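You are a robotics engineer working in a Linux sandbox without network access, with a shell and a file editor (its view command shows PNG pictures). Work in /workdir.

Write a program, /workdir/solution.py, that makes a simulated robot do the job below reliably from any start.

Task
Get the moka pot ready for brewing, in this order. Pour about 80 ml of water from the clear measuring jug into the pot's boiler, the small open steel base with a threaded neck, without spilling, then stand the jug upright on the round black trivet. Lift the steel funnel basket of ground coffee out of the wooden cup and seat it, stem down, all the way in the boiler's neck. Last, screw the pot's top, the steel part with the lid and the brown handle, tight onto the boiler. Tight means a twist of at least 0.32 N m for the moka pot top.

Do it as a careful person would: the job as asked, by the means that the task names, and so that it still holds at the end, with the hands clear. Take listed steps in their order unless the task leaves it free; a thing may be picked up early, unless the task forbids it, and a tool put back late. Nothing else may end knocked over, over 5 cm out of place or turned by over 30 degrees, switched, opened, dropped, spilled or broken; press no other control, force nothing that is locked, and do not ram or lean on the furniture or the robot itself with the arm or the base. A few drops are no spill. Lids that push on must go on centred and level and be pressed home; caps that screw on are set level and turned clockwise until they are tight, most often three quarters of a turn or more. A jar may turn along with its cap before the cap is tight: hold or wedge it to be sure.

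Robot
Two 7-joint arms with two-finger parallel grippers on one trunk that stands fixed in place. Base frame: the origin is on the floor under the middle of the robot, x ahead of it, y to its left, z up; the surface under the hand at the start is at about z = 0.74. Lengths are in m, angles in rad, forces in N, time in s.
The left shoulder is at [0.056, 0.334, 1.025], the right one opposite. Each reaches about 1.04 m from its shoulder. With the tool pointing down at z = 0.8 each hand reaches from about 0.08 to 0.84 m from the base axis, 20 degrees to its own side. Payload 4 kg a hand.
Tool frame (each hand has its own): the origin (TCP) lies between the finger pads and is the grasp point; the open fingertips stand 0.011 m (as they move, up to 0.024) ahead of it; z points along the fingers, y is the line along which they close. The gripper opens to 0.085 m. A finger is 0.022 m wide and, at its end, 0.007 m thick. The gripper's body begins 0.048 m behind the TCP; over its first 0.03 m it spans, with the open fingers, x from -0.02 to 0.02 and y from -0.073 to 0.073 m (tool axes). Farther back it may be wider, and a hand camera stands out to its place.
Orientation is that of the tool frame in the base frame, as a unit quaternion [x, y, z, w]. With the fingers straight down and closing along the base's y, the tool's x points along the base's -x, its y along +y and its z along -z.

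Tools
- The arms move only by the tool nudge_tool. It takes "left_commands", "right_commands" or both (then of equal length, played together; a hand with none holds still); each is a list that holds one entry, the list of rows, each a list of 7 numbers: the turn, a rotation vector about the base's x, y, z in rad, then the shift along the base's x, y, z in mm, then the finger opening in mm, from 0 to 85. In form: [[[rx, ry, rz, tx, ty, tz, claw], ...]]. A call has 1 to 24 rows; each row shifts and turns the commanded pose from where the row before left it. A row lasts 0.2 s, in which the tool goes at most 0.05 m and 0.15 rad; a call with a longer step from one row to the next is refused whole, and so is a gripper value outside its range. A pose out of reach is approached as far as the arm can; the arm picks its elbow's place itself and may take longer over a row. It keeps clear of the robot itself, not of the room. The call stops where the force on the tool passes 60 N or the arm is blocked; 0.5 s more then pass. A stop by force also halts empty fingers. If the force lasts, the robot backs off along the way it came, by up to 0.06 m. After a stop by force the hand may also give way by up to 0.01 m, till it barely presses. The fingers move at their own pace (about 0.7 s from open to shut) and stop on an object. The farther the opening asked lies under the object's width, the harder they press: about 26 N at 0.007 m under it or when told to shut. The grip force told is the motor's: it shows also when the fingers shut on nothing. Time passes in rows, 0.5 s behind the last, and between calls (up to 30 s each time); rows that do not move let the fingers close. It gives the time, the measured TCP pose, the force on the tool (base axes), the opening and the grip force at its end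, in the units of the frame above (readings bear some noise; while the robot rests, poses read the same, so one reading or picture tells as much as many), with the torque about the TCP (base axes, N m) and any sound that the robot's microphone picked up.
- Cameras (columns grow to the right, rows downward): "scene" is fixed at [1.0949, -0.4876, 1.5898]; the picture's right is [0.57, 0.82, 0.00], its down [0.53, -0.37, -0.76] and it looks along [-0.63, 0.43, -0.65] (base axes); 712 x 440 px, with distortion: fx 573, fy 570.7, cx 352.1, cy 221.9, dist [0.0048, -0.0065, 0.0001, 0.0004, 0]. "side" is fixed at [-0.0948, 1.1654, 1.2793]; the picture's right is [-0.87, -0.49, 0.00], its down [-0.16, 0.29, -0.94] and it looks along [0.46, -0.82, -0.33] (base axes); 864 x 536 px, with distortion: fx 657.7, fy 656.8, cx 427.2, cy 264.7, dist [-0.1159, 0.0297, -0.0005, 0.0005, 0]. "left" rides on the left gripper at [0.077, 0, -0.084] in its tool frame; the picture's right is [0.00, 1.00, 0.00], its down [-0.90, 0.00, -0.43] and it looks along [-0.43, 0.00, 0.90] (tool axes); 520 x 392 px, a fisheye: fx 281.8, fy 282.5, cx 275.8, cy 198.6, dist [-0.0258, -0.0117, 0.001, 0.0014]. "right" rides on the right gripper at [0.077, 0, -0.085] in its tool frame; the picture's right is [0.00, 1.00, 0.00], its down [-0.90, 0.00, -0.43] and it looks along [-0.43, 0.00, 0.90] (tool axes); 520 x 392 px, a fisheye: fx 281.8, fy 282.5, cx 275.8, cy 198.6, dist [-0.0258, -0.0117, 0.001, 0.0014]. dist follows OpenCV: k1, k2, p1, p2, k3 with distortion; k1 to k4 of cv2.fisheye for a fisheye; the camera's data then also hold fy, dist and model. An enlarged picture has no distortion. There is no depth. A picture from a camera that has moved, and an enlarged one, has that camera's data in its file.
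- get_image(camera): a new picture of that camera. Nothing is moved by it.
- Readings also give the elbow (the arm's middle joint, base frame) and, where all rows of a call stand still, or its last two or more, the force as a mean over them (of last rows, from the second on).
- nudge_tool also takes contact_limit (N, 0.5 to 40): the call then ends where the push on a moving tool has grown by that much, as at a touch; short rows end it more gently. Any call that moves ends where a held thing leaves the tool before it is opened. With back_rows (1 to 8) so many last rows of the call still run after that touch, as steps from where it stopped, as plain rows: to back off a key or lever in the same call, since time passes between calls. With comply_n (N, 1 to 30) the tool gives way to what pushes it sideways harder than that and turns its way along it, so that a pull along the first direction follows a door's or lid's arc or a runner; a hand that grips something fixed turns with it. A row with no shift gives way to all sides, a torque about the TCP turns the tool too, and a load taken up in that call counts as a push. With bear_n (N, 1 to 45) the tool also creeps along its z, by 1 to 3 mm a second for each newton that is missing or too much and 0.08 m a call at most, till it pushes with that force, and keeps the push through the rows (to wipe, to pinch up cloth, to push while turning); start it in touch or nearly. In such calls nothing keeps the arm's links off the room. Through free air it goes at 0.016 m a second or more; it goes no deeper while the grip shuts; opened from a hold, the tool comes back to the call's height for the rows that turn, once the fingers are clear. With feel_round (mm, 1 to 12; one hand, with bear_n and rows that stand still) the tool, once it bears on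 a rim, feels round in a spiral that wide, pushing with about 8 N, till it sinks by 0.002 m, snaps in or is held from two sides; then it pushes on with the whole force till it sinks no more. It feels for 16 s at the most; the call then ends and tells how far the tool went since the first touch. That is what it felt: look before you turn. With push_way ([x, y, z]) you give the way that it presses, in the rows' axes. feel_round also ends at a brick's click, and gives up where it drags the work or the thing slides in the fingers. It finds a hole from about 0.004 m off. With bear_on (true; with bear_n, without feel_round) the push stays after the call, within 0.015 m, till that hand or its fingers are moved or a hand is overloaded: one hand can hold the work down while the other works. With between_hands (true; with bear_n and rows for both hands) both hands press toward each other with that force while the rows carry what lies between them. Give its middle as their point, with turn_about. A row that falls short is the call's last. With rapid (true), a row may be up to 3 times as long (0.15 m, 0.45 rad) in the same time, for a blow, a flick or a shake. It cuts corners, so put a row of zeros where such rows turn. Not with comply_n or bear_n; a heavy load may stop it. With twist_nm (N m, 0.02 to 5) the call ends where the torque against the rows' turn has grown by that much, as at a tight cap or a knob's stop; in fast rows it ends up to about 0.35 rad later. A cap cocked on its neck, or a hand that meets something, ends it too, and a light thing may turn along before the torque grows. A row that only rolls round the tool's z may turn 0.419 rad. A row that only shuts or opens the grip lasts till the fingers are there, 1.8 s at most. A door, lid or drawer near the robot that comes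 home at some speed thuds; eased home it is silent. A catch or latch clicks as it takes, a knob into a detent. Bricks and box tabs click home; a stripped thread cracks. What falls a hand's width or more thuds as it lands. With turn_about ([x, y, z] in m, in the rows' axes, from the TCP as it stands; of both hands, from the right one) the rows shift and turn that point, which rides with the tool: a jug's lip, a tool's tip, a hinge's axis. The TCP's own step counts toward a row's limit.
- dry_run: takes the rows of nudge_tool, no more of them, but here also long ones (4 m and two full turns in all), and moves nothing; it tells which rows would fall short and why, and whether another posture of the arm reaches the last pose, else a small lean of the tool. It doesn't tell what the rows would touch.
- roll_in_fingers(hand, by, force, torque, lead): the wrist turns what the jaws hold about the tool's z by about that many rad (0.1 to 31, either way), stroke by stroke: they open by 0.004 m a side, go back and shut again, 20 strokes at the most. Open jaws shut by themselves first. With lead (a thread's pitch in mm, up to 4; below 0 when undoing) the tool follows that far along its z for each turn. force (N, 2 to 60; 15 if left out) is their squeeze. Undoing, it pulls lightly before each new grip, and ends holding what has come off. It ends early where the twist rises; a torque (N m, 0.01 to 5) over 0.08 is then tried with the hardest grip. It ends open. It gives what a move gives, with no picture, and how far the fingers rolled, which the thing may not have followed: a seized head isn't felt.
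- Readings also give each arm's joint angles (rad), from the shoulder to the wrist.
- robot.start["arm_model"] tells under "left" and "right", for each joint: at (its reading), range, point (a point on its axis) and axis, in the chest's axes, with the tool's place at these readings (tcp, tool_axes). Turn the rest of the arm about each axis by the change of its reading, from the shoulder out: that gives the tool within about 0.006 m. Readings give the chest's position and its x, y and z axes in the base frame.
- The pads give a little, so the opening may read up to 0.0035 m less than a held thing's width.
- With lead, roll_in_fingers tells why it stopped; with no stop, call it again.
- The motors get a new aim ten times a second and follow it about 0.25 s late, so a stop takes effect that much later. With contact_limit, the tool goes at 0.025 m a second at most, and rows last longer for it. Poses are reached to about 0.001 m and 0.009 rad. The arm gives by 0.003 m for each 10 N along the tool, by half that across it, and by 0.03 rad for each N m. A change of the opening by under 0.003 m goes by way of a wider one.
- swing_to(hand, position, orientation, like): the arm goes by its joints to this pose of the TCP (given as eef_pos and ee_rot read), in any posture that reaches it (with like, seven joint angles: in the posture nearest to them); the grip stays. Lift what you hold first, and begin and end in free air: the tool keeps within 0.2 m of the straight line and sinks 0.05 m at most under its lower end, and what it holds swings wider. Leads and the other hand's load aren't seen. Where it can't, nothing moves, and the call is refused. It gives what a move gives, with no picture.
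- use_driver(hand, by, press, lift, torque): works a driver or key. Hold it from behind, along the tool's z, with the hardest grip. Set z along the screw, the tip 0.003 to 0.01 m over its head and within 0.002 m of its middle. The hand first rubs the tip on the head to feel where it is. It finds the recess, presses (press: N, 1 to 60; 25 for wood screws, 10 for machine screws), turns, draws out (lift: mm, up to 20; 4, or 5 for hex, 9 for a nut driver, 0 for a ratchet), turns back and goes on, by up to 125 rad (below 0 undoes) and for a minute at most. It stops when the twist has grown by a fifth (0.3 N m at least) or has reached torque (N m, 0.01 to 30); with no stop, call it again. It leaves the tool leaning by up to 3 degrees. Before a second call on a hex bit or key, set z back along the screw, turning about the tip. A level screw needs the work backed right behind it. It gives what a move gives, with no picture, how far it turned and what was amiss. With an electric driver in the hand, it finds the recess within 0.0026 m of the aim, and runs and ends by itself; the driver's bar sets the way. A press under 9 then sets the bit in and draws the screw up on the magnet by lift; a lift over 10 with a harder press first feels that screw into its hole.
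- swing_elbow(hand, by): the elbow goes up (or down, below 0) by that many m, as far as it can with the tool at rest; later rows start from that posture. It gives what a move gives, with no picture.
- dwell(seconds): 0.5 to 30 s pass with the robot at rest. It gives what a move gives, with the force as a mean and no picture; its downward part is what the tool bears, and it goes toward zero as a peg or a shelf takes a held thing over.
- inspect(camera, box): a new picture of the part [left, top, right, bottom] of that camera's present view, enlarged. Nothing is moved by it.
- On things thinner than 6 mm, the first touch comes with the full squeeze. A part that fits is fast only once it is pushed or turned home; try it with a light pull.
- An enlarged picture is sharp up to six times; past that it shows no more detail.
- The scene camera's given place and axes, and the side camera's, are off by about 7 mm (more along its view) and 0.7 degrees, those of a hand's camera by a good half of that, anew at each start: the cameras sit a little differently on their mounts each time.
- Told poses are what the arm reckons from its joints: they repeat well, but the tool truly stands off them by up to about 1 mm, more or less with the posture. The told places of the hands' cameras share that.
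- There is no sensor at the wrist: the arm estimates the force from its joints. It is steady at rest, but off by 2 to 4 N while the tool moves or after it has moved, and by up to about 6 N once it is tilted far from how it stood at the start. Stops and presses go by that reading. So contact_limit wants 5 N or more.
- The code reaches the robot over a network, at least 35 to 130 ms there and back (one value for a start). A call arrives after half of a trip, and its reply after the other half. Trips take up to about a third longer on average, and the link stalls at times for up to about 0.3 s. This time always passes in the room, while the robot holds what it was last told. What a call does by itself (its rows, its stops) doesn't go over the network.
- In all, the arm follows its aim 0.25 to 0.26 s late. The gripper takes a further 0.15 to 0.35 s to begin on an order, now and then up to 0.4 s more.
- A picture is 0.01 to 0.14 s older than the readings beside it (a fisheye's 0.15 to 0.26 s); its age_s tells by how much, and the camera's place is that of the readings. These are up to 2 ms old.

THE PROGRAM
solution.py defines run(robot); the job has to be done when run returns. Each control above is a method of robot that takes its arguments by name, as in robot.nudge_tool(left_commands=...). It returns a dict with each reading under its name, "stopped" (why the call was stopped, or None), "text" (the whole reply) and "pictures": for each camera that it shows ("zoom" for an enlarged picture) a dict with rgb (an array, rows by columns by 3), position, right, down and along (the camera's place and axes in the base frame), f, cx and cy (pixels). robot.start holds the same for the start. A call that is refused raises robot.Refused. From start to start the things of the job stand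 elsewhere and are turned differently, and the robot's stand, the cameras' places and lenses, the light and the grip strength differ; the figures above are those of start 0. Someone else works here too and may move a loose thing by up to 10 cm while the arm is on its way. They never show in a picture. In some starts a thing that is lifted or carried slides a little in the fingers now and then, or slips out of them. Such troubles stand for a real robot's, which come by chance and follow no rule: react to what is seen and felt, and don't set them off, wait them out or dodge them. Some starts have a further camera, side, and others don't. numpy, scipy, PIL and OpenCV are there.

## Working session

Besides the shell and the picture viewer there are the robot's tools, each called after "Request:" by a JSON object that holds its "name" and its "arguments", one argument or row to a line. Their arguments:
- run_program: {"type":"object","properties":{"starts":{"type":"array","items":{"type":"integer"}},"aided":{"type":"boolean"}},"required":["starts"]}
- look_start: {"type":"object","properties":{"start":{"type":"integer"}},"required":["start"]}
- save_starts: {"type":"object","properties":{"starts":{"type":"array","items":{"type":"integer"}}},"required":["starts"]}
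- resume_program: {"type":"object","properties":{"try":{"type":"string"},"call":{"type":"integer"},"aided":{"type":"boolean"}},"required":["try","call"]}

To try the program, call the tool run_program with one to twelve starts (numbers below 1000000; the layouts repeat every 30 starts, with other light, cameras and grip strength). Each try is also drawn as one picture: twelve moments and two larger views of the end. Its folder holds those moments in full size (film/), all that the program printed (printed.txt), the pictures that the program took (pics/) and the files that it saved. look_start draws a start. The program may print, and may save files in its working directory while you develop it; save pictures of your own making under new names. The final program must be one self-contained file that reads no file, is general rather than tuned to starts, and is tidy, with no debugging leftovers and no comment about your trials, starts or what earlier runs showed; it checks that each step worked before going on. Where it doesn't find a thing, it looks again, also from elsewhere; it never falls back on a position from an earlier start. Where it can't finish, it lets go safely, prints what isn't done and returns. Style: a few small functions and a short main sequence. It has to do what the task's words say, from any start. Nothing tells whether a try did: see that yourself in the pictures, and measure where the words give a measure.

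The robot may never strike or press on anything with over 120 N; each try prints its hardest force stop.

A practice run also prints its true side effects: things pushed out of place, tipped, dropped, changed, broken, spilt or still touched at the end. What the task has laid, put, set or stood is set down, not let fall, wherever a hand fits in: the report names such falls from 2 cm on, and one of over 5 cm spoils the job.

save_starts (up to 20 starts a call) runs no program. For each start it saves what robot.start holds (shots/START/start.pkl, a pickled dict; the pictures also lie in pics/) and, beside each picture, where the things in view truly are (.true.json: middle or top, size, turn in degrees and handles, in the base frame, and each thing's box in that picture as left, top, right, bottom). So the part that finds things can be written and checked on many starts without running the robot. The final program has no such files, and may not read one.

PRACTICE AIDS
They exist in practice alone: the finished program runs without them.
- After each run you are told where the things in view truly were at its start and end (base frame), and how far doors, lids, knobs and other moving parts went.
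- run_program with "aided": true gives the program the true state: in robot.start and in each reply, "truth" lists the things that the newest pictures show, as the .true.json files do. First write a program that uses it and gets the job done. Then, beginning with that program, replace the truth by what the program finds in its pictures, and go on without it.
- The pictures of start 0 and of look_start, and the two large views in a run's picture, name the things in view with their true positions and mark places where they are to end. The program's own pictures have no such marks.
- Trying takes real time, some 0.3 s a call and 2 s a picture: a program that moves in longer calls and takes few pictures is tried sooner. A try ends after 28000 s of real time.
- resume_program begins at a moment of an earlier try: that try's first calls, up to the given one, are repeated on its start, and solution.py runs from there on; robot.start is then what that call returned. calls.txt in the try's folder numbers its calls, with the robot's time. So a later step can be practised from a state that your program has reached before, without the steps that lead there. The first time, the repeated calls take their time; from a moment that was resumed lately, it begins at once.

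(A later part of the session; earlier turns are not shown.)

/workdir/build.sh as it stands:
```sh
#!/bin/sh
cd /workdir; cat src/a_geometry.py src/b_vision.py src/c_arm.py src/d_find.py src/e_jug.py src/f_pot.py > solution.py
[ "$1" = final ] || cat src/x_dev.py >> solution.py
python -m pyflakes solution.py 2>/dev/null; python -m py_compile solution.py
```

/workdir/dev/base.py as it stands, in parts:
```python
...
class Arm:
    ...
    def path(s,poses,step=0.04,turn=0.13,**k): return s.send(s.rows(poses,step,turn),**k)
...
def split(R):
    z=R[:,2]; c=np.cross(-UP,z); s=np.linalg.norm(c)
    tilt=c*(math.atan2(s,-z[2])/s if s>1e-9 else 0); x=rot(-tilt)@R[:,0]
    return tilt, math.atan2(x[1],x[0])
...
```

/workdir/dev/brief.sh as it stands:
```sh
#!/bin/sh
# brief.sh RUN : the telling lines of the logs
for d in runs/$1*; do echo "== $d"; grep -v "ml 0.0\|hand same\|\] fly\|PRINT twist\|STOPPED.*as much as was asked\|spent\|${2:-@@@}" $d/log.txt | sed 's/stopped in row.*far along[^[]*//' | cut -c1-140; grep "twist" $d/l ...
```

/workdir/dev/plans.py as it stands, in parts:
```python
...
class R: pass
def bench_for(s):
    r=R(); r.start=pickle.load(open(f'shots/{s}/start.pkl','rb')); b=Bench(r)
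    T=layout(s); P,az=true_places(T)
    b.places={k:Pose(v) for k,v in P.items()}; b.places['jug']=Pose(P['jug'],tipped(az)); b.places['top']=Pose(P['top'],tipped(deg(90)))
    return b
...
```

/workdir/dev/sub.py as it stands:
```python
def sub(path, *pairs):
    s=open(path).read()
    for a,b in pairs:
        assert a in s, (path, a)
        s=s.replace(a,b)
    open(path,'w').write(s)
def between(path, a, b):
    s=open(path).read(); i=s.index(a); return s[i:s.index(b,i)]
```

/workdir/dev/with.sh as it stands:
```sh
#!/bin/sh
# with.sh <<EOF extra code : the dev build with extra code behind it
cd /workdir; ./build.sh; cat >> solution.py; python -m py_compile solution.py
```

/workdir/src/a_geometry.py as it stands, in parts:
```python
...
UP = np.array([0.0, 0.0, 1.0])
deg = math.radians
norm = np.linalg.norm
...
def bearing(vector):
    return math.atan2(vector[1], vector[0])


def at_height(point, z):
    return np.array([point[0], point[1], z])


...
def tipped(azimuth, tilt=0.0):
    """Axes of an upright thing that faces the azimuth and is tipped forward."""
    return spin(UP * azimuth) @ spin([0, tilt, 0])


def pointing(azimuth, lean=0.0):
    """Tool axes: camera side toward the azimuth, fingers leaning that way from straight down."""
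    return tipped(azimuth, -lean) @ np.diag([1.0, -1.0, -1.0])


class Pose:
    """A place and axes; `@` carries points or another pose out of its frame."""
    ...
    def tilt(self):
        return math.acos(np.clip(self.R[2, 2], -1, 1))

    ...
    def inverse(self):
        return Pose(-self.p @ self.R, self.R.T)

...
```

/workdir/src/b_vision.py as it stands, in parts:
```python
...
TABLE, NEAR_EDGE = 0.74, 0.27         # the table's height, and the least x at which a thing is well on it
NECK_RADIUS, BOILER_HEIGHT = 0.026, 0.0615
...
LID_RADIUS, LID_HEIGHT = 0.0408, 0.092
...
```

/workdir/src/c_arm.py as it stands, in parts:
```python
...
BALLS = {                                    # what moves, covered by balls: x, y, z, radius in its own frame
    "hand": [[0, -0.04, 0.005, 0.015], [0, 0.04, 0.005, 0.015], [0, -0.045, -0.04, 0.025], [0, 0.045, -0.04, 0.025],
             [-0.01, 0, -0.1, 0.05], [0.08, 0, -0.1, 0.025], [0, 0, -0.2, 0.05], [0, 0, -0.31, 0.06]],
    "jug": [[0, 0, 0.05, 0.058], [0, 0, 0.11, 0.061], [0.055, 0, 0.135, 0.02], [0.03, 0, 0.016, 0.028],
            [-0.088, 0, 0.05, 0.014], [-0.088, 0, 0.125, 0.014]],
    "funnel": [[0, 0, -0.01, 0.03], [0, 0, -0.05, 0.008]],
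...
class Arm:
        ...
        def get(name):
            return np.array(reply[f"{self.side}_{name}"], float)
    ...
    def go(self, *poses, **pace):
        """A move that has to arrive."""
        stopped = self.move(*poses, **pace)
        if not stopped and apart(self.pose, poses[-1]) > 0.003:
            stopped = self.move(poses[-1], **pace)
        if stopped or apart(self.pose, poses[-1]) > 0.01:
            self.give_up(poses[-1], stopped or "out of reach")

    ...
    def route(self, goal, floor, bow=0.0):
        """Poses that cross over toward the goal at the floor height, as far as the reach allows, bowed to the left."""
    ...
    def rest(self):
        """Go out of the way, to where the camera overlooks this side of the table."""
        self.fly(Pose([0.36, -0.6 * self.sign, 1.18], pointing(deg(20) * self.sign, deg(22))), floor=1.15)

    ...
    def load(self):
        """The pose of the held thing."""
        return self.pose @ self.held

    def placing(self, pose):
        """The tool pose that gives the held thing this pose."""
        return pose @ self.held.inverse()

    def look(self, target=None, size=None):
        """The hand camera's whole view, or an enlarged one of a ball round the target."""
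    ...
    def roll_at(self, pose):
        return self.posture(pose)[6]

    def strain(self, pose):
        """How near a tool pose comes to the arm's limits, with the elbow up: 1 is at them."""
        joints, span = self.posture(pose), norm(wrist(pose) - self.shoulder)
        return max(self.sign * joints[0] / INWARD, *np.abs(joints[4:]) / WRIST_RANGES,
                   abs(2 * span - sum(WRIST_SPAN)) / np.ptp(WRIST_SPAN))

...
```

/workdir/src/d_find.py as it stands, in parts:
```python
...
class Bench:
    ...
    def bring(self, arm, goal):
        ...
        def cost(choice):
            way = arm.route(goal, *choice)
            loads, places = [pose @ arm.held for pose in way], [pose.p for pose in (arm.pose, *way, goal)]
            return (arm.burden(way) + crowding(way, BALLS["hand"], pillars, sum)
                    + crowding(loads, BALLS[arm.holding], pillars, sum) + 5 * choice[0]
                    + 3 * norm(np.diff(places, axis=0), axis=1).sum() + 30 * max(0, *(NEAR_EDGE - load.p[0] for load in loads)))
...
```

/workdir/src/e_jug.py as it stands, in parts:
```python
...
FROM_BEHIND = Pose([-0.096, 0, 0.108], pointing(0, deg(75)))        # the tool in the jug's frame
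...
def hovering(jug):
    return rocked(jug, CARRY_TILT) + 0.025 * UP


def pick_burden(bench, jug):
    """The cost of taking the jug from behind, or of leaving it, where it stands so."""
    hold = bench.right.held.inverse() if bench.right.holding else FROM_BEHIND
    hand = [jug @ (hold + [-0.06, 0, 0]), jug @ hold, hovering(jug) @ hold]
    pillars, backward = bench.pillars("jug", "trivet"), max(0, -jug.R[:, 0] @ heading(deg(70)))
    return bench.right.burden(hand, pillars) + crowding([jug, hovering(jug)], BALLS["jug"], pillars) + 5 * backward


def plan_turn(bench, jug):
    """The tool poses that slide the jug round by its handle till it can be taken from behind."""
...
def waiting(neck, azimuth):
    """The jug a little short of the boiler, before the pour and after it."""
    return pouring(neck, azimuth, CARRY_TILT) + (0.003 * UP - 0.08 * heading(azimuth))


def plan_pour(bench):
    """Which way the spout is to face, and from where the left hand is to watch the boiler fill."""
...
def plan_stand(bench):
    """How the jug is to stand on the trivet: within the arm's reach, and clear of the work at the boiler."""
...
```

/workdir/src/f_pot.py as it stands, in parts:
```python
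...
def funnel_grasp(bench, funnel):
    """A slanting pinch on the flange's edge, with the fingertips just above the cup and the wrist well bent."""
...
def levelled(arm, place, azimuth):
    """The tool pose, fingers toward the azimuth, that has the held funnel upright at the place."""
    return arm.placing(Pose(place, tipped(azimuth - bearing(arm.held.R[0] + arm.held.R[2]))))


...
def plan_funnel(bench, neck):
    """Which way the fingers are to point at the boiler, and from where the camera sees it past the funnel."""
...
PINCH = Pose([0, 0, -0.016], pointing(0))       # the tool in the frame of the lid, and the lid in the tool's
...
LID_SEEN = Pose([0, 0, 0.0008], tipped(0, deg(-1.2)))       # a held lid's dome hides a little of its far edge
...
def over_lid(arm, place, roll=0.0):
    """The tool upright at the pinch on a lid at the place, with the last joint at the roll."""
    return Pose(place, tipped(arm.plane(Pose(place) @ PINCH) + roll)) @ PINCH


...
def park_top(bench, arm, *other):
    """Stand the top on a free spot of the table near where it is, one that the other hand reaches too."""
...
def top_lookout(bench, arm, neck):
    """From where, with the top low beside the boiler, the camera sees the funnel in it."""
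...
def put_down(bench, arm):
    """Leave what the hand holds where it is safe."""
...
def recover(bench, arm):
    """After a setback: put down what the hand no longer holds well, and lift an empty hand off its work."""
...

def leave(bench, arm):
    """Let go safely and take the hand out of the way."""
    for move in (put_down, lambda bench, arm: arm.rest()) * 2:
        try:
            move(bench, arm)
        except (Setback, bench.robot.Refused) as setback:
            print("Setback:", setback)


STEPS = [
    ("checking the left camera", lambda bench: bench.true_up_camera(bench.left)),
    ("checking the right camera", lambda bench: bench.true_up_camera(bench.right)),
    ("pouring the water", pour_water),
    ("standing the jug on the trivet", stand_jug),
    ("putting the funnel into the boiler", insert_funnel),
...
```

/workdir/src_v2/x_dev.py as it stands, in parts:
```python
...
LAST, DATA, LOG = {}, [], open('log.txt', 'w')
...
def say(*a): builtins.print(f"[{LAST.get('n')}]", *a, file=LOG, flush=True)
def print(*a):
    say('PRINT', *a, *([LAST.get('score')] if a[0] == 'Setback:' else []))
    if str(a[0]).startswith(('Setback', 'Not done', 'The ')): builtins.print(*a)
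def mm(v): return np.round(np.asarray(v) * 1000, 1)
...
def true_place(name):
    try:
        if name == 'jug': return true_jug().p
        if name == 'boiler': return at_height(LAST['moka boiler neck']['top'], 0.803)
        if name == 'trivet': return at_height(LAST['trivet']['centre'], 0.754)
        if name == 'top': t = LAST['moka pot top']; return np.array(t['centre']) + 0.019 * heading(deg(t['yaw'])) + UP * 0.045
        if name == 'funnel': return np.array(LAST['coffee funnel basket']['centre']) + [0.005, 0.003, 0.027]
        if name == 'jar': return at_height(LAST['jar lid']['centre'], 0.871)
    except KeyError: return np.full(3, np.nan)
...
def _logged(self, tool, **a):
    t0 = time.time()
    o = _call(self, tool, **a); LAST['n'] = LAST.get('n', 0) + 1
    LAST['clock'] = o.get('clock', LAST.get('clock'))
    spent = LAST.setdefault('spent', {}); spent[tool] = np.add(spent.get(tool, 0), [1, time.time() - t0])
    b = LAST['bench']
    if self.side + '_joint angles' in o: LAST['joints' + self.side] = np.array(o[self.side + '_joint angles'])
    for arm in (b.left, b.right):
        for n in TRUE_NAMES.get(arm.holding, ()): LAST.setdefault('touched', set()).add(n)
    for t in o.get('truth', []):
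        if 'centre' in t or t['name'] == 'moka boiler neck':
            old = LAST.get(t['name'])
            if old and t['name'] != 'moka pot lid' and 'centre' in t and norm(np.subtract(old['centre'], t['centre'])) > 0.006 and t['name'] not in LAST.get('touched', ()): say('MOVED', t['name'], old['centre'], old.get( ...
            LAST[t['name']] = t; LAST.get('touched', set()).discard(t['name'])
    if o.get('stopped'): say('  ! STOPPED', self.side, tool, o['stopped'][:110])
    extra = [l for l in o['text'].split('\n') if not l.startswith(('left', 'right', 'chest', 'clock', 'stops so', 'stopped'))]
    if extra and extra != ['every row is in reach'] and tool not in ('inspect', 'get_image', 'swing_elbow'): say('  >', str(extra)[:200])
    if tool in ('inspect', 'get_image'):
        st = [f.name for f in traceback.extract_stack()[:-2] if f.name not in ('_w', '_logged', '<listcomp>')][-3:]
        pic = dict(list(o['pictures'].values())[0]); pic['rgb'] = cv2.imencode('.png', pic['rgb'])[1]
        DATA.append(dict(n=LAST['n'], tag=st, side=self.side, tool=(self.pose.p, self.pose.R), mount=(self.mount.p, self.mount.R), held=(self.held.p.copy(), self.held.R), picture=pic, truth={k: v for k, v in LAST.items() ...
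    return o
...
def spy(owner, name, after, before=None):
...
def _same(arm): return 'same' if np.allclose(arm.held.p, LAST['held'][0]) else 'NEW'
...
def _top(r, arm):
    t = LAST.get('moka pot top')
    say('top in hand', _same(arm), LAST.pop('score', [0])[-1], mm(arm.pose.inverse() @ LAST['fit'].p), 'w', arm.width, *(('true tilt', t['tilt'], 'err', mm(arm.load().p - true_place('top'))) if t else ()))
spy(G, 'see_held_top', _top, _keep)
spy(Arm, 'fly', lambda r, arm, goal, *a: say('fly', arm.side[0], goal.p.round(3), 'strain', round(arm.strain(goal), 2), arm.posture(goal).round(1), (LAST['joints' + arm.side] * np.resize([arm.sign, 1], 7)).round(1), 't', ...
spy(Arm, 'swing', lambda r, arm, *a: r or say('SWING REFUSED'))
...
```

```bash
cd /workdir; cat > /tmp/e5.py <<'EOF'
import sys; sys.path.insert(0,'dev')
from sub import *
p='src/f_pot.py'
sub(p,(between(p,'def leave(bench, arm)','STEPS = ['),'''def leave(bench, arm):
    """Let go safely and take the hand out of the way."""
    for _ in range(3):
        try:
            recover(bench, arm)
            put_down(bench, arm)
            return arm.rest()
        except (Setback, bench.robot.Refused) as setback:
            print("Setback:", setback)


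'''))
p='src/x_dev.py'
sub(p,('''    extra = [l for''','''    if 'bear_n' in a and b.screwer: say('twist', round(b.turned, 1), mm(self.pose.p - b.places['boiler'].p), self.force.round(0), round(self.roll, 1), self.width, round(self.torque[2], 2))
    elif self.holding in ('top', 'funnel') and ('bear_n' in a or 'contact_limit' in a or o.get('stopped')): say('  at', mm(self.load().p - b.places['boiler'].p), self.force.round(0), self.torque.round(2), self.width)
    extra = [l for'''),
("o['stopped'][:110])","o['stopped'].split(';')[0].replace('the force on the tool changed by as much as was asked', 'touch'))"),
("if name == 'boiler': return at_height(LAST['moka boiler neck']['top'], 0.803)","if name == 'boiler': return at_height(LAST['moka boiler neck']['top'], 0.8015)"),
("[0.005, 0.003, 0.027]","[0.005, 0.003, 0.028]"),
("if old and t['name'] != 'moka pot lid' and","if old and t['name'] not in ('moka pot lid', 'lid') and"),
("say('top in hand', _same(arm), LAST.pop('score', [0])[-1], mm(arm.pose.inverse() @ LAST['fit'].p),","say('top in hand', _same(arm), LAST.pop('score', [0])[-1], mm(arm.pose.inverse() @ (LAST['fit'] @ LID_SEEN).p), 'in-hand tilt', round(180 - math.degrees((arm.pose.inverse() @ LAST['fit'] @ LID_SEEN).tilt()), 1),"),
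("spy(Arm, 'fly', lambda r, arm, goal, *a: say('fly', arm.side[0], goal.p.round(3),","spy(G, 'see_funnel', lambda r, arm, e: arm.holding or say('seated?', LAST.pop('score')[-1], mm(r.p - e.p), round(math.degrees(r.tilt()), 1), LAST.get('coffee funnel basket', {}).get('centre'), LAST.get('coffee funnel basket', {}).get('tilt')))\nspy(Arm, 'fly', lambda r, arm, goal, *a: say('carry' if arm.holding else 'fly', arm.side[0], np.round(a, 3), goal.p.round(3),"))
sub('dev/brief.sh',('PRINT twist','] twist'),('printf "%s:%s ", $4, $(NF-1)','printf "%s:%s ", $3, $NF'))
EOF
python /tmp/e5.py; ./build.sh
cat > dev/plans2.py <<'EOF'
from plans import *
def gap(poses,balls,pillars):
    balls,pillars=np.array(balls),np.array(pillars)
    o=np.array([p@balls[:,:3] for p in poses])[:,:,None]-pillars[:,:3]
    b=np.maximum(norm(o[...,:2],axis=-1)-pillars[:,3],0)
    return (np.hypot(b,np.maximum(o[...,2],0))-balls[:,3:]).min()*1000
def place(arm,pose): arm.pose=pose; arm.roll=arm.roll_at(pose)
def bring(b,arm,goal):
    out=[]
    def fly(goal,floor,bow,**k):
        way=[arm.pose,*arm.route(goal,floor,bow),goal]; P=b.pillars(arm.holding)
        L=norm(np.diff([p.p for p in way],axis=0),axis=1).sum()
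        out.append(f'lift {floor-min(arm.pose.p[2],goal.p[2]):.2f} bow {bow:5.2f} L {L:.2f} gap {gap([p@arm.held for p in way],BALLS[arm.holding],P):3.0f}/{gap(way,BALLS["hand"],P):3.0f} s {max(map(arm.strain,way)):.2f}')
    arm.fly=fly; b.bring(arm,goal); place(arm,goal); return out[0]
def after_turn(b):
    jug=b.places['jug']
    if pick_burden(b,jug)>0.7:
        hand=plan_turn(b,jug); jug=b.places['jug']=hand[-1]@(jug.inverse()@hand[0]).inverse()
    return jug
if __name__=='__main__':
  what=sys.argv[1]
  for s in range(30):
    b=bench_for(s); t=time.time(); R=b.right; b.places['boiler'].p[2]=TABLE+BOILER_HEIGHT; neck=b.places['boiler'].p; line=f'{s:2d} '
    jug=after_turn(b); R.holding,R.held='jug',FROM_BEHIND.inverse(); place(R,hovering(jug)@FROM_BEHIND)
    az=plan_pour(b)[0]; l1=bring(b,R,R.placing(waiting(neck,az)))
    if 'trivet' not in b.places: print(s,'no trivet'); continue
    st=plan_stand(b); l2=bring(b,R,R.placing(hovering(st))); b.places['jug']=st; R.holding=None
    if what=='jug': line+=f'az {math.degrees(bearing(jug.R[:,0])):3.0f} pour {math.degrees(az):3.0f} {l1} | stand {math.degrees(bearing(st.R[:,0])):3.0f} {l2}'
    else:
        R.wrist_flipped=True; f=Pose(b.places['funnel'].p,tipped(deg(27),deg(12))); g=funnel_grasp(b,f); R.holding,R.held='funnel',g.inverse()@f
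        place(R,levelled(R,f.p+UP*0.07,bearing(g.R[:,2]))); faz,lo=plan_funnel(b,b.places['boiler'])
        line+=f'az {math.degrees(bearing(g.R[:,2])):3.0f}/{180-math.degrees(g.tilt()):2.0f}->{math.degrees(faz):3.0f} '+bring(b,R,lo); R.holding=None; del b.places['funnel']
        arm,other=R,b.left
        if arm.strain(over_lid(arm,neck+UP*LID_HEIGHT))>0.88: arm,other=other,arm
        def take(a):
            top=b.places['top']; gs=[top@Pose(R=tipped(z+deg(k)))@PINCH for z in (0,math.pi) for k in (0,-20,20)]
            g=min(gs,key=lambda p:abs(a.roll_at(p)-1.8)+1.5*abs(p.R[:,0]@top.R[:,1])); a.holding,a.held='top',g.inverse()@top; place(a,g+UP*0.022)
        line+=f' | {arm.side[0]} '
        if arm.strain(over_lid(arm,b.places['top'].p))>0.88:
            take(other); other.move=other.let_go=lambda *a,**k:None; res=[]
            real=b.bring; other.fly=lambda goal,*a,**k:(res.append(a),place(other,goal)); park_top(b,other,arm); line+=f'pass {b.places["top"].p[:2].round(2)} {np.round(res[0],2)} '
        take(arm); lo=top_lookout(b,arm,b.places['boiler']); r0=arm.roll; line+=bring(b,arm,lo)+f' roll {r0:.1f}>{arm.roll:.1f}'
    print(line,f'{time.time()-t:.0f}s')
EOF
python dev/plans2.py jug
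```

```text
 0 az  80 pour  90 lift 0.00 bow  0.00 L 0.36 gap  42/ 86 s 0.78 | stand  55 lift 0.03 bow -0.25 L 0.54 gap  22/133 s 0.77 0s
1 no trivet
 2 az 110 pour  85 lift 0.00 bow  0.00 L 0.06 gap  33/ 59 s 0.78 | stand  90 lift 0.03 bow  0.00 L 0.29 gap  22/ 59 s 0.72 0s
 3 az 110 pour  90 lift 0.00 bow  0.00 L 0.20 gap  41/ 67 s 0.86 | stand 100 lift 0.03 bow  0.12 L 0.50 gap  22/ 67 s 0.78 0s
 4 az 120 pour 100 lift 0.00 bow  0.00 L 0.03 gap  78/ 92 s 0.84 | stand 105 lift 0.03 bow -0.25 L 0.67 gap  22/ 90 s 0.82 0s
 5 az  50 pour  80 lift 0.00 bow  0.00 L 0.33 gap  33/ 83 s 0.85 | stand  85 lift 0.08 bow  0.00 L 0.84 gap  22/ 83 s 0.82 0s
 6 az  70 pour 100 lift 0.00 bow  0.00 L 0.14 gap  84/163 s 0.83 | stand  90 lift 0.08 bow  0.00 L 0.63 gap  22/148 s 0.83 0s
7 no trivet
 8 az 110 pour 100 lift 0.00 bow  0.00 L 0.05 gap  67/120 s 0.85 | stand 100 lift 0.05 bow -0.12 L 0.65 gap  22/106 s 0.85 0s
 9 az 120 pour 100 lift 0.00 bow  0.00 L 0.05 gap  64/107 s 0.84 | stand  95 lift 0.03 bow -0.25 L 0.55 gap  22/ 83 s 0.82 0s
10 no trivet
11 az 120 pour 100 lift 0.00 bow  0.00 L 0.04 gap  84/104 s 0.81 | stand  65 lift 0.03 bow -0.12 L 0.66 gap  22/132 s 0.81 0s
12 az  30 pour  95 lift 0.00 bow  0.12 L 0.28 gap  46/154 s 0.81 | stand  90 lift 0.03 bow -0.12 L 0.56 gap  22/141 s 0.80 0s
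13 az  70 pour  95 lift 0.00 bow  0.00 L 0.26 gap  84/152 s 0.80 | stand  90 lift 0.03 bow -0.25 L 0.51 gap  22/ 79 s 0.80 0s
14 no trivet
15 az  70 pour 100 lift 0.00 bow  0.00 L 0.15 gap  84/188 s 0.83 | stand  90 lift 0.05 bow -0.12 L 0.64 gap  22/120 s 0.83 0s
16 az  80 pour  75 lift 0.00 bow  0.00 L 0.17 gap  32/ 85 s 0.78 | stand  55 lift 0.03 bow  0.25 L 0.72 gap  22/ 85 s 0.88 0s
17 no trivet
18 az  90 pour 100 lift 0.00 bow  0.00 L 0.03 gap  84/218 s 0.88 | stand  95 lift 0.05 bow -0.12 L 0.68 gap  22/130 s 0.88 0s
19 az  60 pour  95 lift 0.00 bow -0.12 L 0.22 gap  49/106 s 0.82 | stand 100 lift 0.08 bow  0.00 L 0.71 gap  22/106 s 0.81 0s
20 az 100 pour  95 lift 0.00 bow  0.00 L 0.05 gap  51/109 s 0.83 | stand  95 lift 0.08 bow  0.00 L 0.84 gap  22/109 s 0.80 0s
21 az 100 pour 100 lift 0.00 bow  0.00 L 0.06 gap  83/123 s 0.87 | stand  95 lift 0.03 bow -0.12 L 0.68 gap  22/ 84 s 0.83 0s
22 az  80 pour  95 lift 0.00 bow  0.00 L 0.37 gap  84/127 s 0.85 | stand  60 lift 0.03 bow -0.12 L 0.55 gap  22/129 s 0.77 0s
23 az  70 pour  95 lift 0.00 bow  0.00 L 0.24 gap  84/136 s 0.81 | stand  90 lift 0.03 bow -0.12 L 0.58 gap  22/109 s 0.80 0s
24 az 110 pour  90 lift 0.00 bow  0.00 L 0.15 gap  70/ 81 s 0.84 | stand  55 lift 0.03 bow  0.25 L 0.51 gap  22/ 81 s 0.75 0s
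25 az  70 pour  95 lift 0.00 bow  0.00 L 0.14 gap  46/129 s 0.84 | stand  85 lift 0.03 bow  0.25 L 0.60 gap  22/129 s 0.81 0s
26 az  90 pour 100 lift 0.00 bow  0.00 L 0.25 gap  77/111 s 0.84 | stand  70 lift 0.03 bow -0.12 L 0.66 gap  22/100 s 0.82 0s
27 az  90 pour  95 lift 0.00 bow  0.00 L 0.03 gap  84/232 s 0.84 | stand  90 lift 0.08 bow  0.00 L 0.68 gap  22/151 s 0.84 0s
28 az  70 pour  90 lift 0.00 bow  0.00 L 0.39 gap  49/ 88 s 0.82 | stand  75 lift 0.03 bow -0.25 L 0.60 gap  22/103 s 0.75 0s
29 no trivet
```

```bash
cd /workdir; sed -i 's/+ 5 \* choice\[0\]/+ 12 * choice[0]/' src/d_find.py; python dev/plans2.py jug | grep -v "no trivet" | cut -d'|' -f2 | paste - - ; python dev/plans2.py pot | grep -v "no trivet"
```

```text
 stand  55 lift 0.03 bow -0.25 L 0.54 gap  22/133 s 0.77 1s	 stand  90 lift 0.03 bow  0.00 L 0.29 gap  22/ 59 s 0.72 1s
 stand 100 lift 0.03 bow  0.12 L 0.50 gap  22/ 67 s 0.78 1s	 stand 105 lift 0.03 bow -0.25 L 0.67 gap  22/ 90 s 0.82 1s
 stand  85 lift 0.05 bow  0.12 L 0.80 gap  22/ 83 s 0.87 0s	 stand  90 lift 0.05 bow  0.25 L 0.64 gap  22/163 s 0.83 1s
 stand 100 lift 0.03 bow -0.12 L 0.60 gap  22/ 82 s 0.85 0s	 stand  95 lift 0.03 bow -0.25 L 0.55 gap  22/ 83 s 0.82 0s
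 stand  65 lift 0.03 bow -0.12 L 0.66 gap  22/132 s 0.81 0s	 stand  90 lift 0.03 bow -0.12 L 0.56 gap  22/141 s 0.80 0s
 stand  90 lift 0.03 bow -0.25 L 0.51 gap  22/ 79 s 0.80 0s	 stand  90 lift 0.05 bow -0.12 L 0.64 gap  22/120 s 0.83 0s
 stand  55 lift 0.03 bow  0.25 L 0.72 gap  22/ 85 s 0.88 0s	 stand  95 lift 0.03 bow -0.12 L 0.63 gap  22/111 s 0.88 0s
 stand 100 lift 0.08 bow  0.00 L 0.71 gap  22/106 s 0.81 0s	 stand  95 lift 0.05 bow  0.12 L 0.81 gap  21/109 s 0.80 0s
 stand  95 lift 0.03 bow -0.12 L 0.68 gap  22/ 84 s 0.83 1s	 stand  60 lift 0.03 bow -0.12 L 0.55 gap  22/129 s 0.77 0s
 stand  90 lift 0.03 bow -0.12 L 0.58 gap  22/109 s 0.80 0s	 stand  55 lift 0.03 bow  0.25 L 0.51 gap  22/ 81 s 0.75 1s
 stand  85 lift 0.03 bow  0.25 L 0.60 gap  22/129 s 0.81 1s	 stand  70 lift 0.03 bow -0.12 L 0.66 gap  22/100 s 0.82 0s
 stand  90 lift 0.05 bow  0.25 L 0.70 gap  22/164 s 0.84 0s	 stand  75 lift 0.03 bow -0.25 L 0.60 gap  22/103 s 0.75 0s
 0 az  52/60-> 80 lift 0.00 bow  0.12 L 0.42 gap  25/ 28 s 0.64 | l pass [ 0.56 -0.08] [0.84 0.  ] lift 0.00 bow  0.00 L 0.22 gap  32/ 34 s 0.74 roll 2.3>1.3 1s
 2 az  52/60-> 90 lift 0.03 bow  0.00 L 0.35 gap  25/ 28 s 0.59 | r lift 0.00 bow  0.00 L 0.18 gap  32/ 34 s 0.67 roll 1.3>0.4 1s
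 3 az  56/60-> 90 lift 0.00 bow -0.12 L 0.38 gap  22/ 30 s 0.73 | r lift 0.00 bow  0.00 L 0.18 gap  32/ 34 s 0.49 roll 1.1>0.4 1s
 4 az  56/60->110 lift 0.00 bow -0.12 L 0.42 gap  23/ 30 s 0.63 | r lift 0.00 bow  0.00 L 0.20 gap  32/ 34 s 0.47 roll 1.2>0.7 1s
 5 az  52/60-> 90 lift 0.03 bow -0.12 L 0.40 gap  25/ 20 s 0.62 | r lift 0.00 bow  0.00 L 0.13 gap  32/ 34 s 0.43 roll 1.3>0.7 1s
 6 az  52/60-> 90 lift 0.03 bow -0.12 L 0.57 gap  25/ 28 s 0.70 | r lift 0.00 bow  0.00 L 0.10 gap  32/ 34 s 0.48 roll 1.2>1.3 1s
 8 az  56/60->110 lift 0.00 bow -0.25 L 0.56 gap  25/ 30 s 0.71 | r lift 0.00 bow  0.00 L 0.12 gap  32/ 34 s 0.45 roll 1.1>1.0 1s
 9 az  52/60->100 lift 0.00 bow -0.12 L 0.47 gap  25/ 28 s 0.65 | r lift 0.00 bow  0.00 L 0.19 gap  32/ 34 s 0.46 roll 1.3>1.0 1s
11 az  52/60->110 lift 0.03 bow  0.00 L 0.47 gap  25/ 28 s 0.64 | r lift 0.00 bow  0.00 L 0.26 gap  32/ 34 s 0.50 roll 1.2>0.7 1s
12 az  52/60->100 lift 0.00 bow  0.00 L 0.47 gap  25/ 26 s 0.61 | r lift 0.00 bow  0.00 L 0.25 gap  32/ 34 s 0.53 roll 1.3>0.7 1s
13 az  56/60->100 lift 0.00 bow -0.12 L 0.50 gap  25/ 29 s 0.68 | r lift 0.00 bow  0.00 L 0.16 gap  32/ 34 s 0.60 roll 1.2>1.0 1s
15 az  52/60-> 90 lift 0.00 bow -0.12 L 0.58 gap  25/ 28 s 0.67 | r lift 0.00 bow  0.00 L 0.15 gap  32/ 34 s 0.53 roll 1.3>1.3 1s
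16 az  52/60-> 80 lift 0.00 bow -0.12 L 0.38 gap  25/ 24 s 0.59 | r lift 0.00 bow  0.00 L 0.12 gap  32/ 34 s 0.53 roll 1.3>0.4 1s
18 az  52/60->100 lift 0.00 bow -0.12 L 0.59 gap  25/ 23 s 0.78 | r lift 0.00 bow  0.00 L 0.17 gap  32/ 34 s 0.46 roll 1.3>1.3 1s
19 az  52/60-> 90 lift 0.03 bow -0.12 L 0.49 gap  25/ 28 s 0.65 | r lift 0.00 bow  0.00 L 0.11 gap  32/ 34 s 0.46 roll 1.3>1.0 1s
20 az  52/60-> 90 lift 0.03 bow -0.12 L 0.49 gap  25/ 28 s 0.63 | r lift 0.00 bow  0.00 L 0.11 gap  32/ 34 s 0.48 roll 1.2>1.0 1s
21 az  52/60->100 lift 0.03 bow -0.12 L 0.52 gap  25/ 28 s 0.70 | r lift 0.00 bow  0.00 L 0.15 gap  32/ 34 s 0.46 roll 1.3>1.3 1s
22 az  56/60->100 lift 0.00 bow  0.00 L 0.43 gap  25/ 30 s 0.59 | r lift 0.00 bow  0.00 L 0.28 gap  32/ 34 s 0.57 roll 1.2>0.7 1s
23 az  52/60->100 lift 0.00 bow -0.12 L 0.48 gap  25/ 28 s 0.64 | r lift 0.00 bow  0.00 L 0.19 gap  32/ 34 s 0.53 roll 1.3>1.0 1s
24 az  52/60-> 90 lift 0.00 bow  0.00 L 0.36 gap  25/ 28 s 0.59 | r lift 0.00 bow  0.00 L 0.23 gap  32/ 34 s 0.53 roll 1.2>0.4 1s
25 az  52/60-> 80 lift 0.03 bow -0.12 L 0.52 gap  25/ 28 s 0.72 | r lift 0.00 bow  0.00 L 0.06 gap  32/ 34 s 0.46 roll 1.3>1.3 1s
26 az  56/60->110 lift 0.00 bow -0.12 L 0.45 gap  25/ 30 s 0.62 | r lift 0.00 bow  0.00 L 0.20 gap  32/ 34 s 0.51 roll 1.1>0.7 1s
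27 az  56/60-> 90 lift 0.00 bow  0.45 L 0.79 gap  25/ 30 s 0.69 | r lift 0.00 bow  0.00 L 0.11 gap  32/ 34 s 0.50 roll 1.2>1.3 1s
28 az  52/60-> 90 lift 0.00 bow  0.00 L 0.38 gap  25/ 28 s 0.60 | r lift 0.00 bow  0.00 L 0.26 gap  32/ 34 s 0.54 roll 1.2>0.4 1s
```

```bash
cd /workdir; dev/with.sh <<'EOF'
_go = Arm.go
def _side_go(self, *poses, **k):
    if self.side == 'right' and not self.holding and k.get('contact_limit') == 12 and len(poses) == 2:
        j = LAST['bench'].places['jug']
        _go(self, j @ Pose([-0.17, 0, 0.09], pointing(0, deg(80)))); self.look(j.p + UP * 0.03, 0.07); DATA[-1]['jug'] = (j.p, j.R)
    _go(self, *poses, **k)
Arm.go = _side_go
def _after(r, bench):
    arm, j = bench.right, bench.places['jug']
    p = j @ Pose([-0.15, 0, 0.1], pointing(0, deg(75)))
    arm.go(p + UP * 0.1, p); arm.look(j.p + UP * 0.03, 0.07); DATA[-1]['jug'] = (j.p, j.R); arm.go(p + UP * 0.15)
spy(G, 'stand_jug', _after)
STEPS[3] = (STEPS[3][0], stand_jug)
EOF
```

```text
(no output)
```

Request:
{"name": "run_program", "arguments": {
  "starts": [32,40,47],
  "aided": true
}}

```text
start 32: the program ran to its end; ended at 484 s after 294 calls; force stops 0; side effects: none; picture: runs/035_start32/film.png
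truly, at the start (base frame, m): measuring jug middle [0.444, -0.148, 0.812], turned -172.0 degrees; moka boiler middle [0.535, 0.122, 0.771], turned -100.0 degrees; trivet top [0.393, 0.114, 0.754], turned -93.0 degrees; coffee funnel basket middle [0.842, 0.104, 0.8], turned -33.0 degrees; moka boiler neck top [0.536, 0.125, 0.746], turned 26.0 degrees; moka pot lid middle [0.63, -0.15, 0.836], turned to -0.0 degrees (shut 0.0, open 112.0); moka pot top middle [0.63, -0.131, 0.787], turned -90.0 degrees; trivet middle [0.393, 0.114, 0.747], turned -93.0 degrees
truly, at the end (base frame, m): measuring jug middle [0.477, -0.086, 0.812], turned -95.0 degrees; moka boiler middle [0.535, 0.122, 0.771], turned -100.0 degrees; trivet top [0.393, 0.114, 0.754], turned -93.0 degrees; coffee funnel basket middle [0.842, 0.104, 0.8], turned -33.0 degrees; moka boiler neck top [0.536, 0.125, 0.746], turned 26.0 degrees
truly, parts that move: moka pot lid turns from 0 (shut) to 112 (open) degrees: -0 at the start, -0 to -0 on the way, -0 at the end; frother switch slides from 0 (shut) to 8 (open) mm: 0 at the start, 0 to 0 on the way, 0 at the end; frother whisk turns from 0 (shut) to 360 (open) degrees: -0 at the start, -0 to -0 on the way, -0 at the end
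Setback: cannot make out the jug in the hand
Setback: cannot make out the jug in the hand
Setback: cannot make out the jug in the hand
Setback: the jug has slid far in the fingers
Setback: the right hand does not get where it should (stopped in row 14 (right hand): the held thing left the tool; the commanded pose is now the measured one)
Setback: cannot make out the jug in the hand
Setback: cannot make out the jug in the hand
Setback: cannot make out the jug in the hand
Not done: pouring the water, standing the jug on the trivet, putting the funnel into the boiler, seating the funnel, screwing the top on

start 40: the program ran to its end; ended at 665 s after 345 calls; force stops 0; side effects: spilled 9 ml or g; moka basket was dropped, not set down; something was spilt; picture: runs/035_start40/film.png
truly, at the start (base frame, m): measuring jug middle [0.355, -0.396, 0.812], turned 47.0 degrees; moka boiler middle [0.269, -0.08, 0.771], turned 167.0 degrees; trivet top [0.486, 0.391, 0.754], turned 107.0 degrees; coffee funnel basket middle [0.742, 0.054, 0.8], turned -33.0 degrees; moka boiler neck top [0.272, -0.081, 0.746], turned -66.0 degrees; moka pot lid middle [0.53, -0.2, 0.836], turned to -0.0 degrees (shut 0.0, open 112.0); moka pot top middle [0.53, -0.181, 0.787], turned -90.0 degrees; steel measuring spoon middle [0.537, -0.382, 0.743], turned 75.0 degrees
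truly, at the end (base frame, m): measuring jug middle [0.482, 0.373, 0.827], turned -110.0 degrees; moka boiler middle [0.269, -0.08, 0.771], turned 167.0 degrees; trivet top [0.486, 0.391, 0.754], turned 107.0 degrees; coffee funnel basket middle [0.649, -0.017, 0.76], turned -9.0 degrees; moka boiler neck top [0.272, -0.081, 0.746], turned -66.0 degrees; frother switch middle [0.525, -0.61, 0.769], slid to 0.0 (shut 0.0, open 0.008)
truly, parts that move: moka pot lid turns from 0 (shut) to 112 (open) degrees: -0 at the start, -0 to -0 on the way, -0 at the end; frother switch slides from 0 (shut) to 8 (open) mm: 0 at the start, 0 to 0 on the way, 0 at the end; frother whisk turns from 0 (shut) to 360 (open) degrees: -0 at the start, -0 to -0 on the way, -0 at the end; mill crank turns from 0 (shut) to 360 (open) degrees: -0 at the start, -0 to -0 on the way, -0 at the end
The boiler holds about 80 ml of water.
Setback: the right hand does not get where it should (stopped in row 13 (right hand): the held thing left the tool; the commanded pose is now the measured one)
Setback: could not find the funnel
Setback: could not find the funnel
Setback: could not find the funnel
Setback: could not find the funnel
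Setback: could not find the funnel
Setback: could not find the funnel
Setback: could not find the funnel
Not done: putting the funnel into the boiler, seating the funnel, screwing the top on

start 47: the program ran to its end; ended at 452 s after 293 calls; force stops 0; side effects: none; picture: runs/035_start47/film.png
truly, at the start (base frame, m): measuring jug middle [0.396, -0.262, 0.812], turned -7.0 degrees; moka boiler middle [0.435, -0.11, 0.771], turned -105.0 degrees; trivet top [0.436, 0.477, 0.754], turned 32.0 degrees; coffee funnel basket middle [0.792, 0.054, 0.8], turned -33.0 degrees; moka boiler neck top [0.436, -0.107, 0.746], turned 21.0 degrees; moka pot lid middle [0.58, -0.2, 0.836], turned to -0.0 degrees (shut 0.0, open 112.0); moka pot top middle [0.58, -0.181, 0.787], turned -90.0 degrees; jar lid middle [0.781, 0.158, 0.863], turned 8.0 degrees; steel measuring spoon middle [0.587, -0.383, 0.743], turned 75.0 degrees; coffee bean jar middle [0.781, 0.158, 0.805], turned 8.0 degrees; wooden grounds cup middle [0.787, 0.051, 0.778], turned -70.0 degrees
truly, at the end (base frame, m): measuring jug middle [0.432, 0.46, 0.827], turned -106.0 degrees; moka boiler middle [0.444, -0.102, 0.771], turned -176.0 degrees; trivet top [0.436, 0.477, 0.754], turned 32.0 degrees; coffee funnel basket middle [0.447, -0.102, 0.775], turned -92.0 degrees; moka boiler neck top [0.447, -0.102, 0.746], turned -50.0 degrees
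truly, parts that move: moka pot lid turns from 0 (shut) to 112 (open) degrees: -0 at the start, -0 to -0 on the way, -0 at the end; frother switch slides from 0 (shut) to 8 (open) mm: 0 at the start, 0 to 0 on the way, 0 at the end; frother whisk turns from 0 (shut) to 360 (open) degrees: -0 at the start, -0 to -0 on the way, -0 at the end; mill crank turns from 0 (shut) to 360 (open) degrees: -0 at the start, -0 to -0 on the way, -0 at the end
Setback: the jug has slid far in the fingers
The boiler holds about 84 ml of water.
The moka pot is ready.
```

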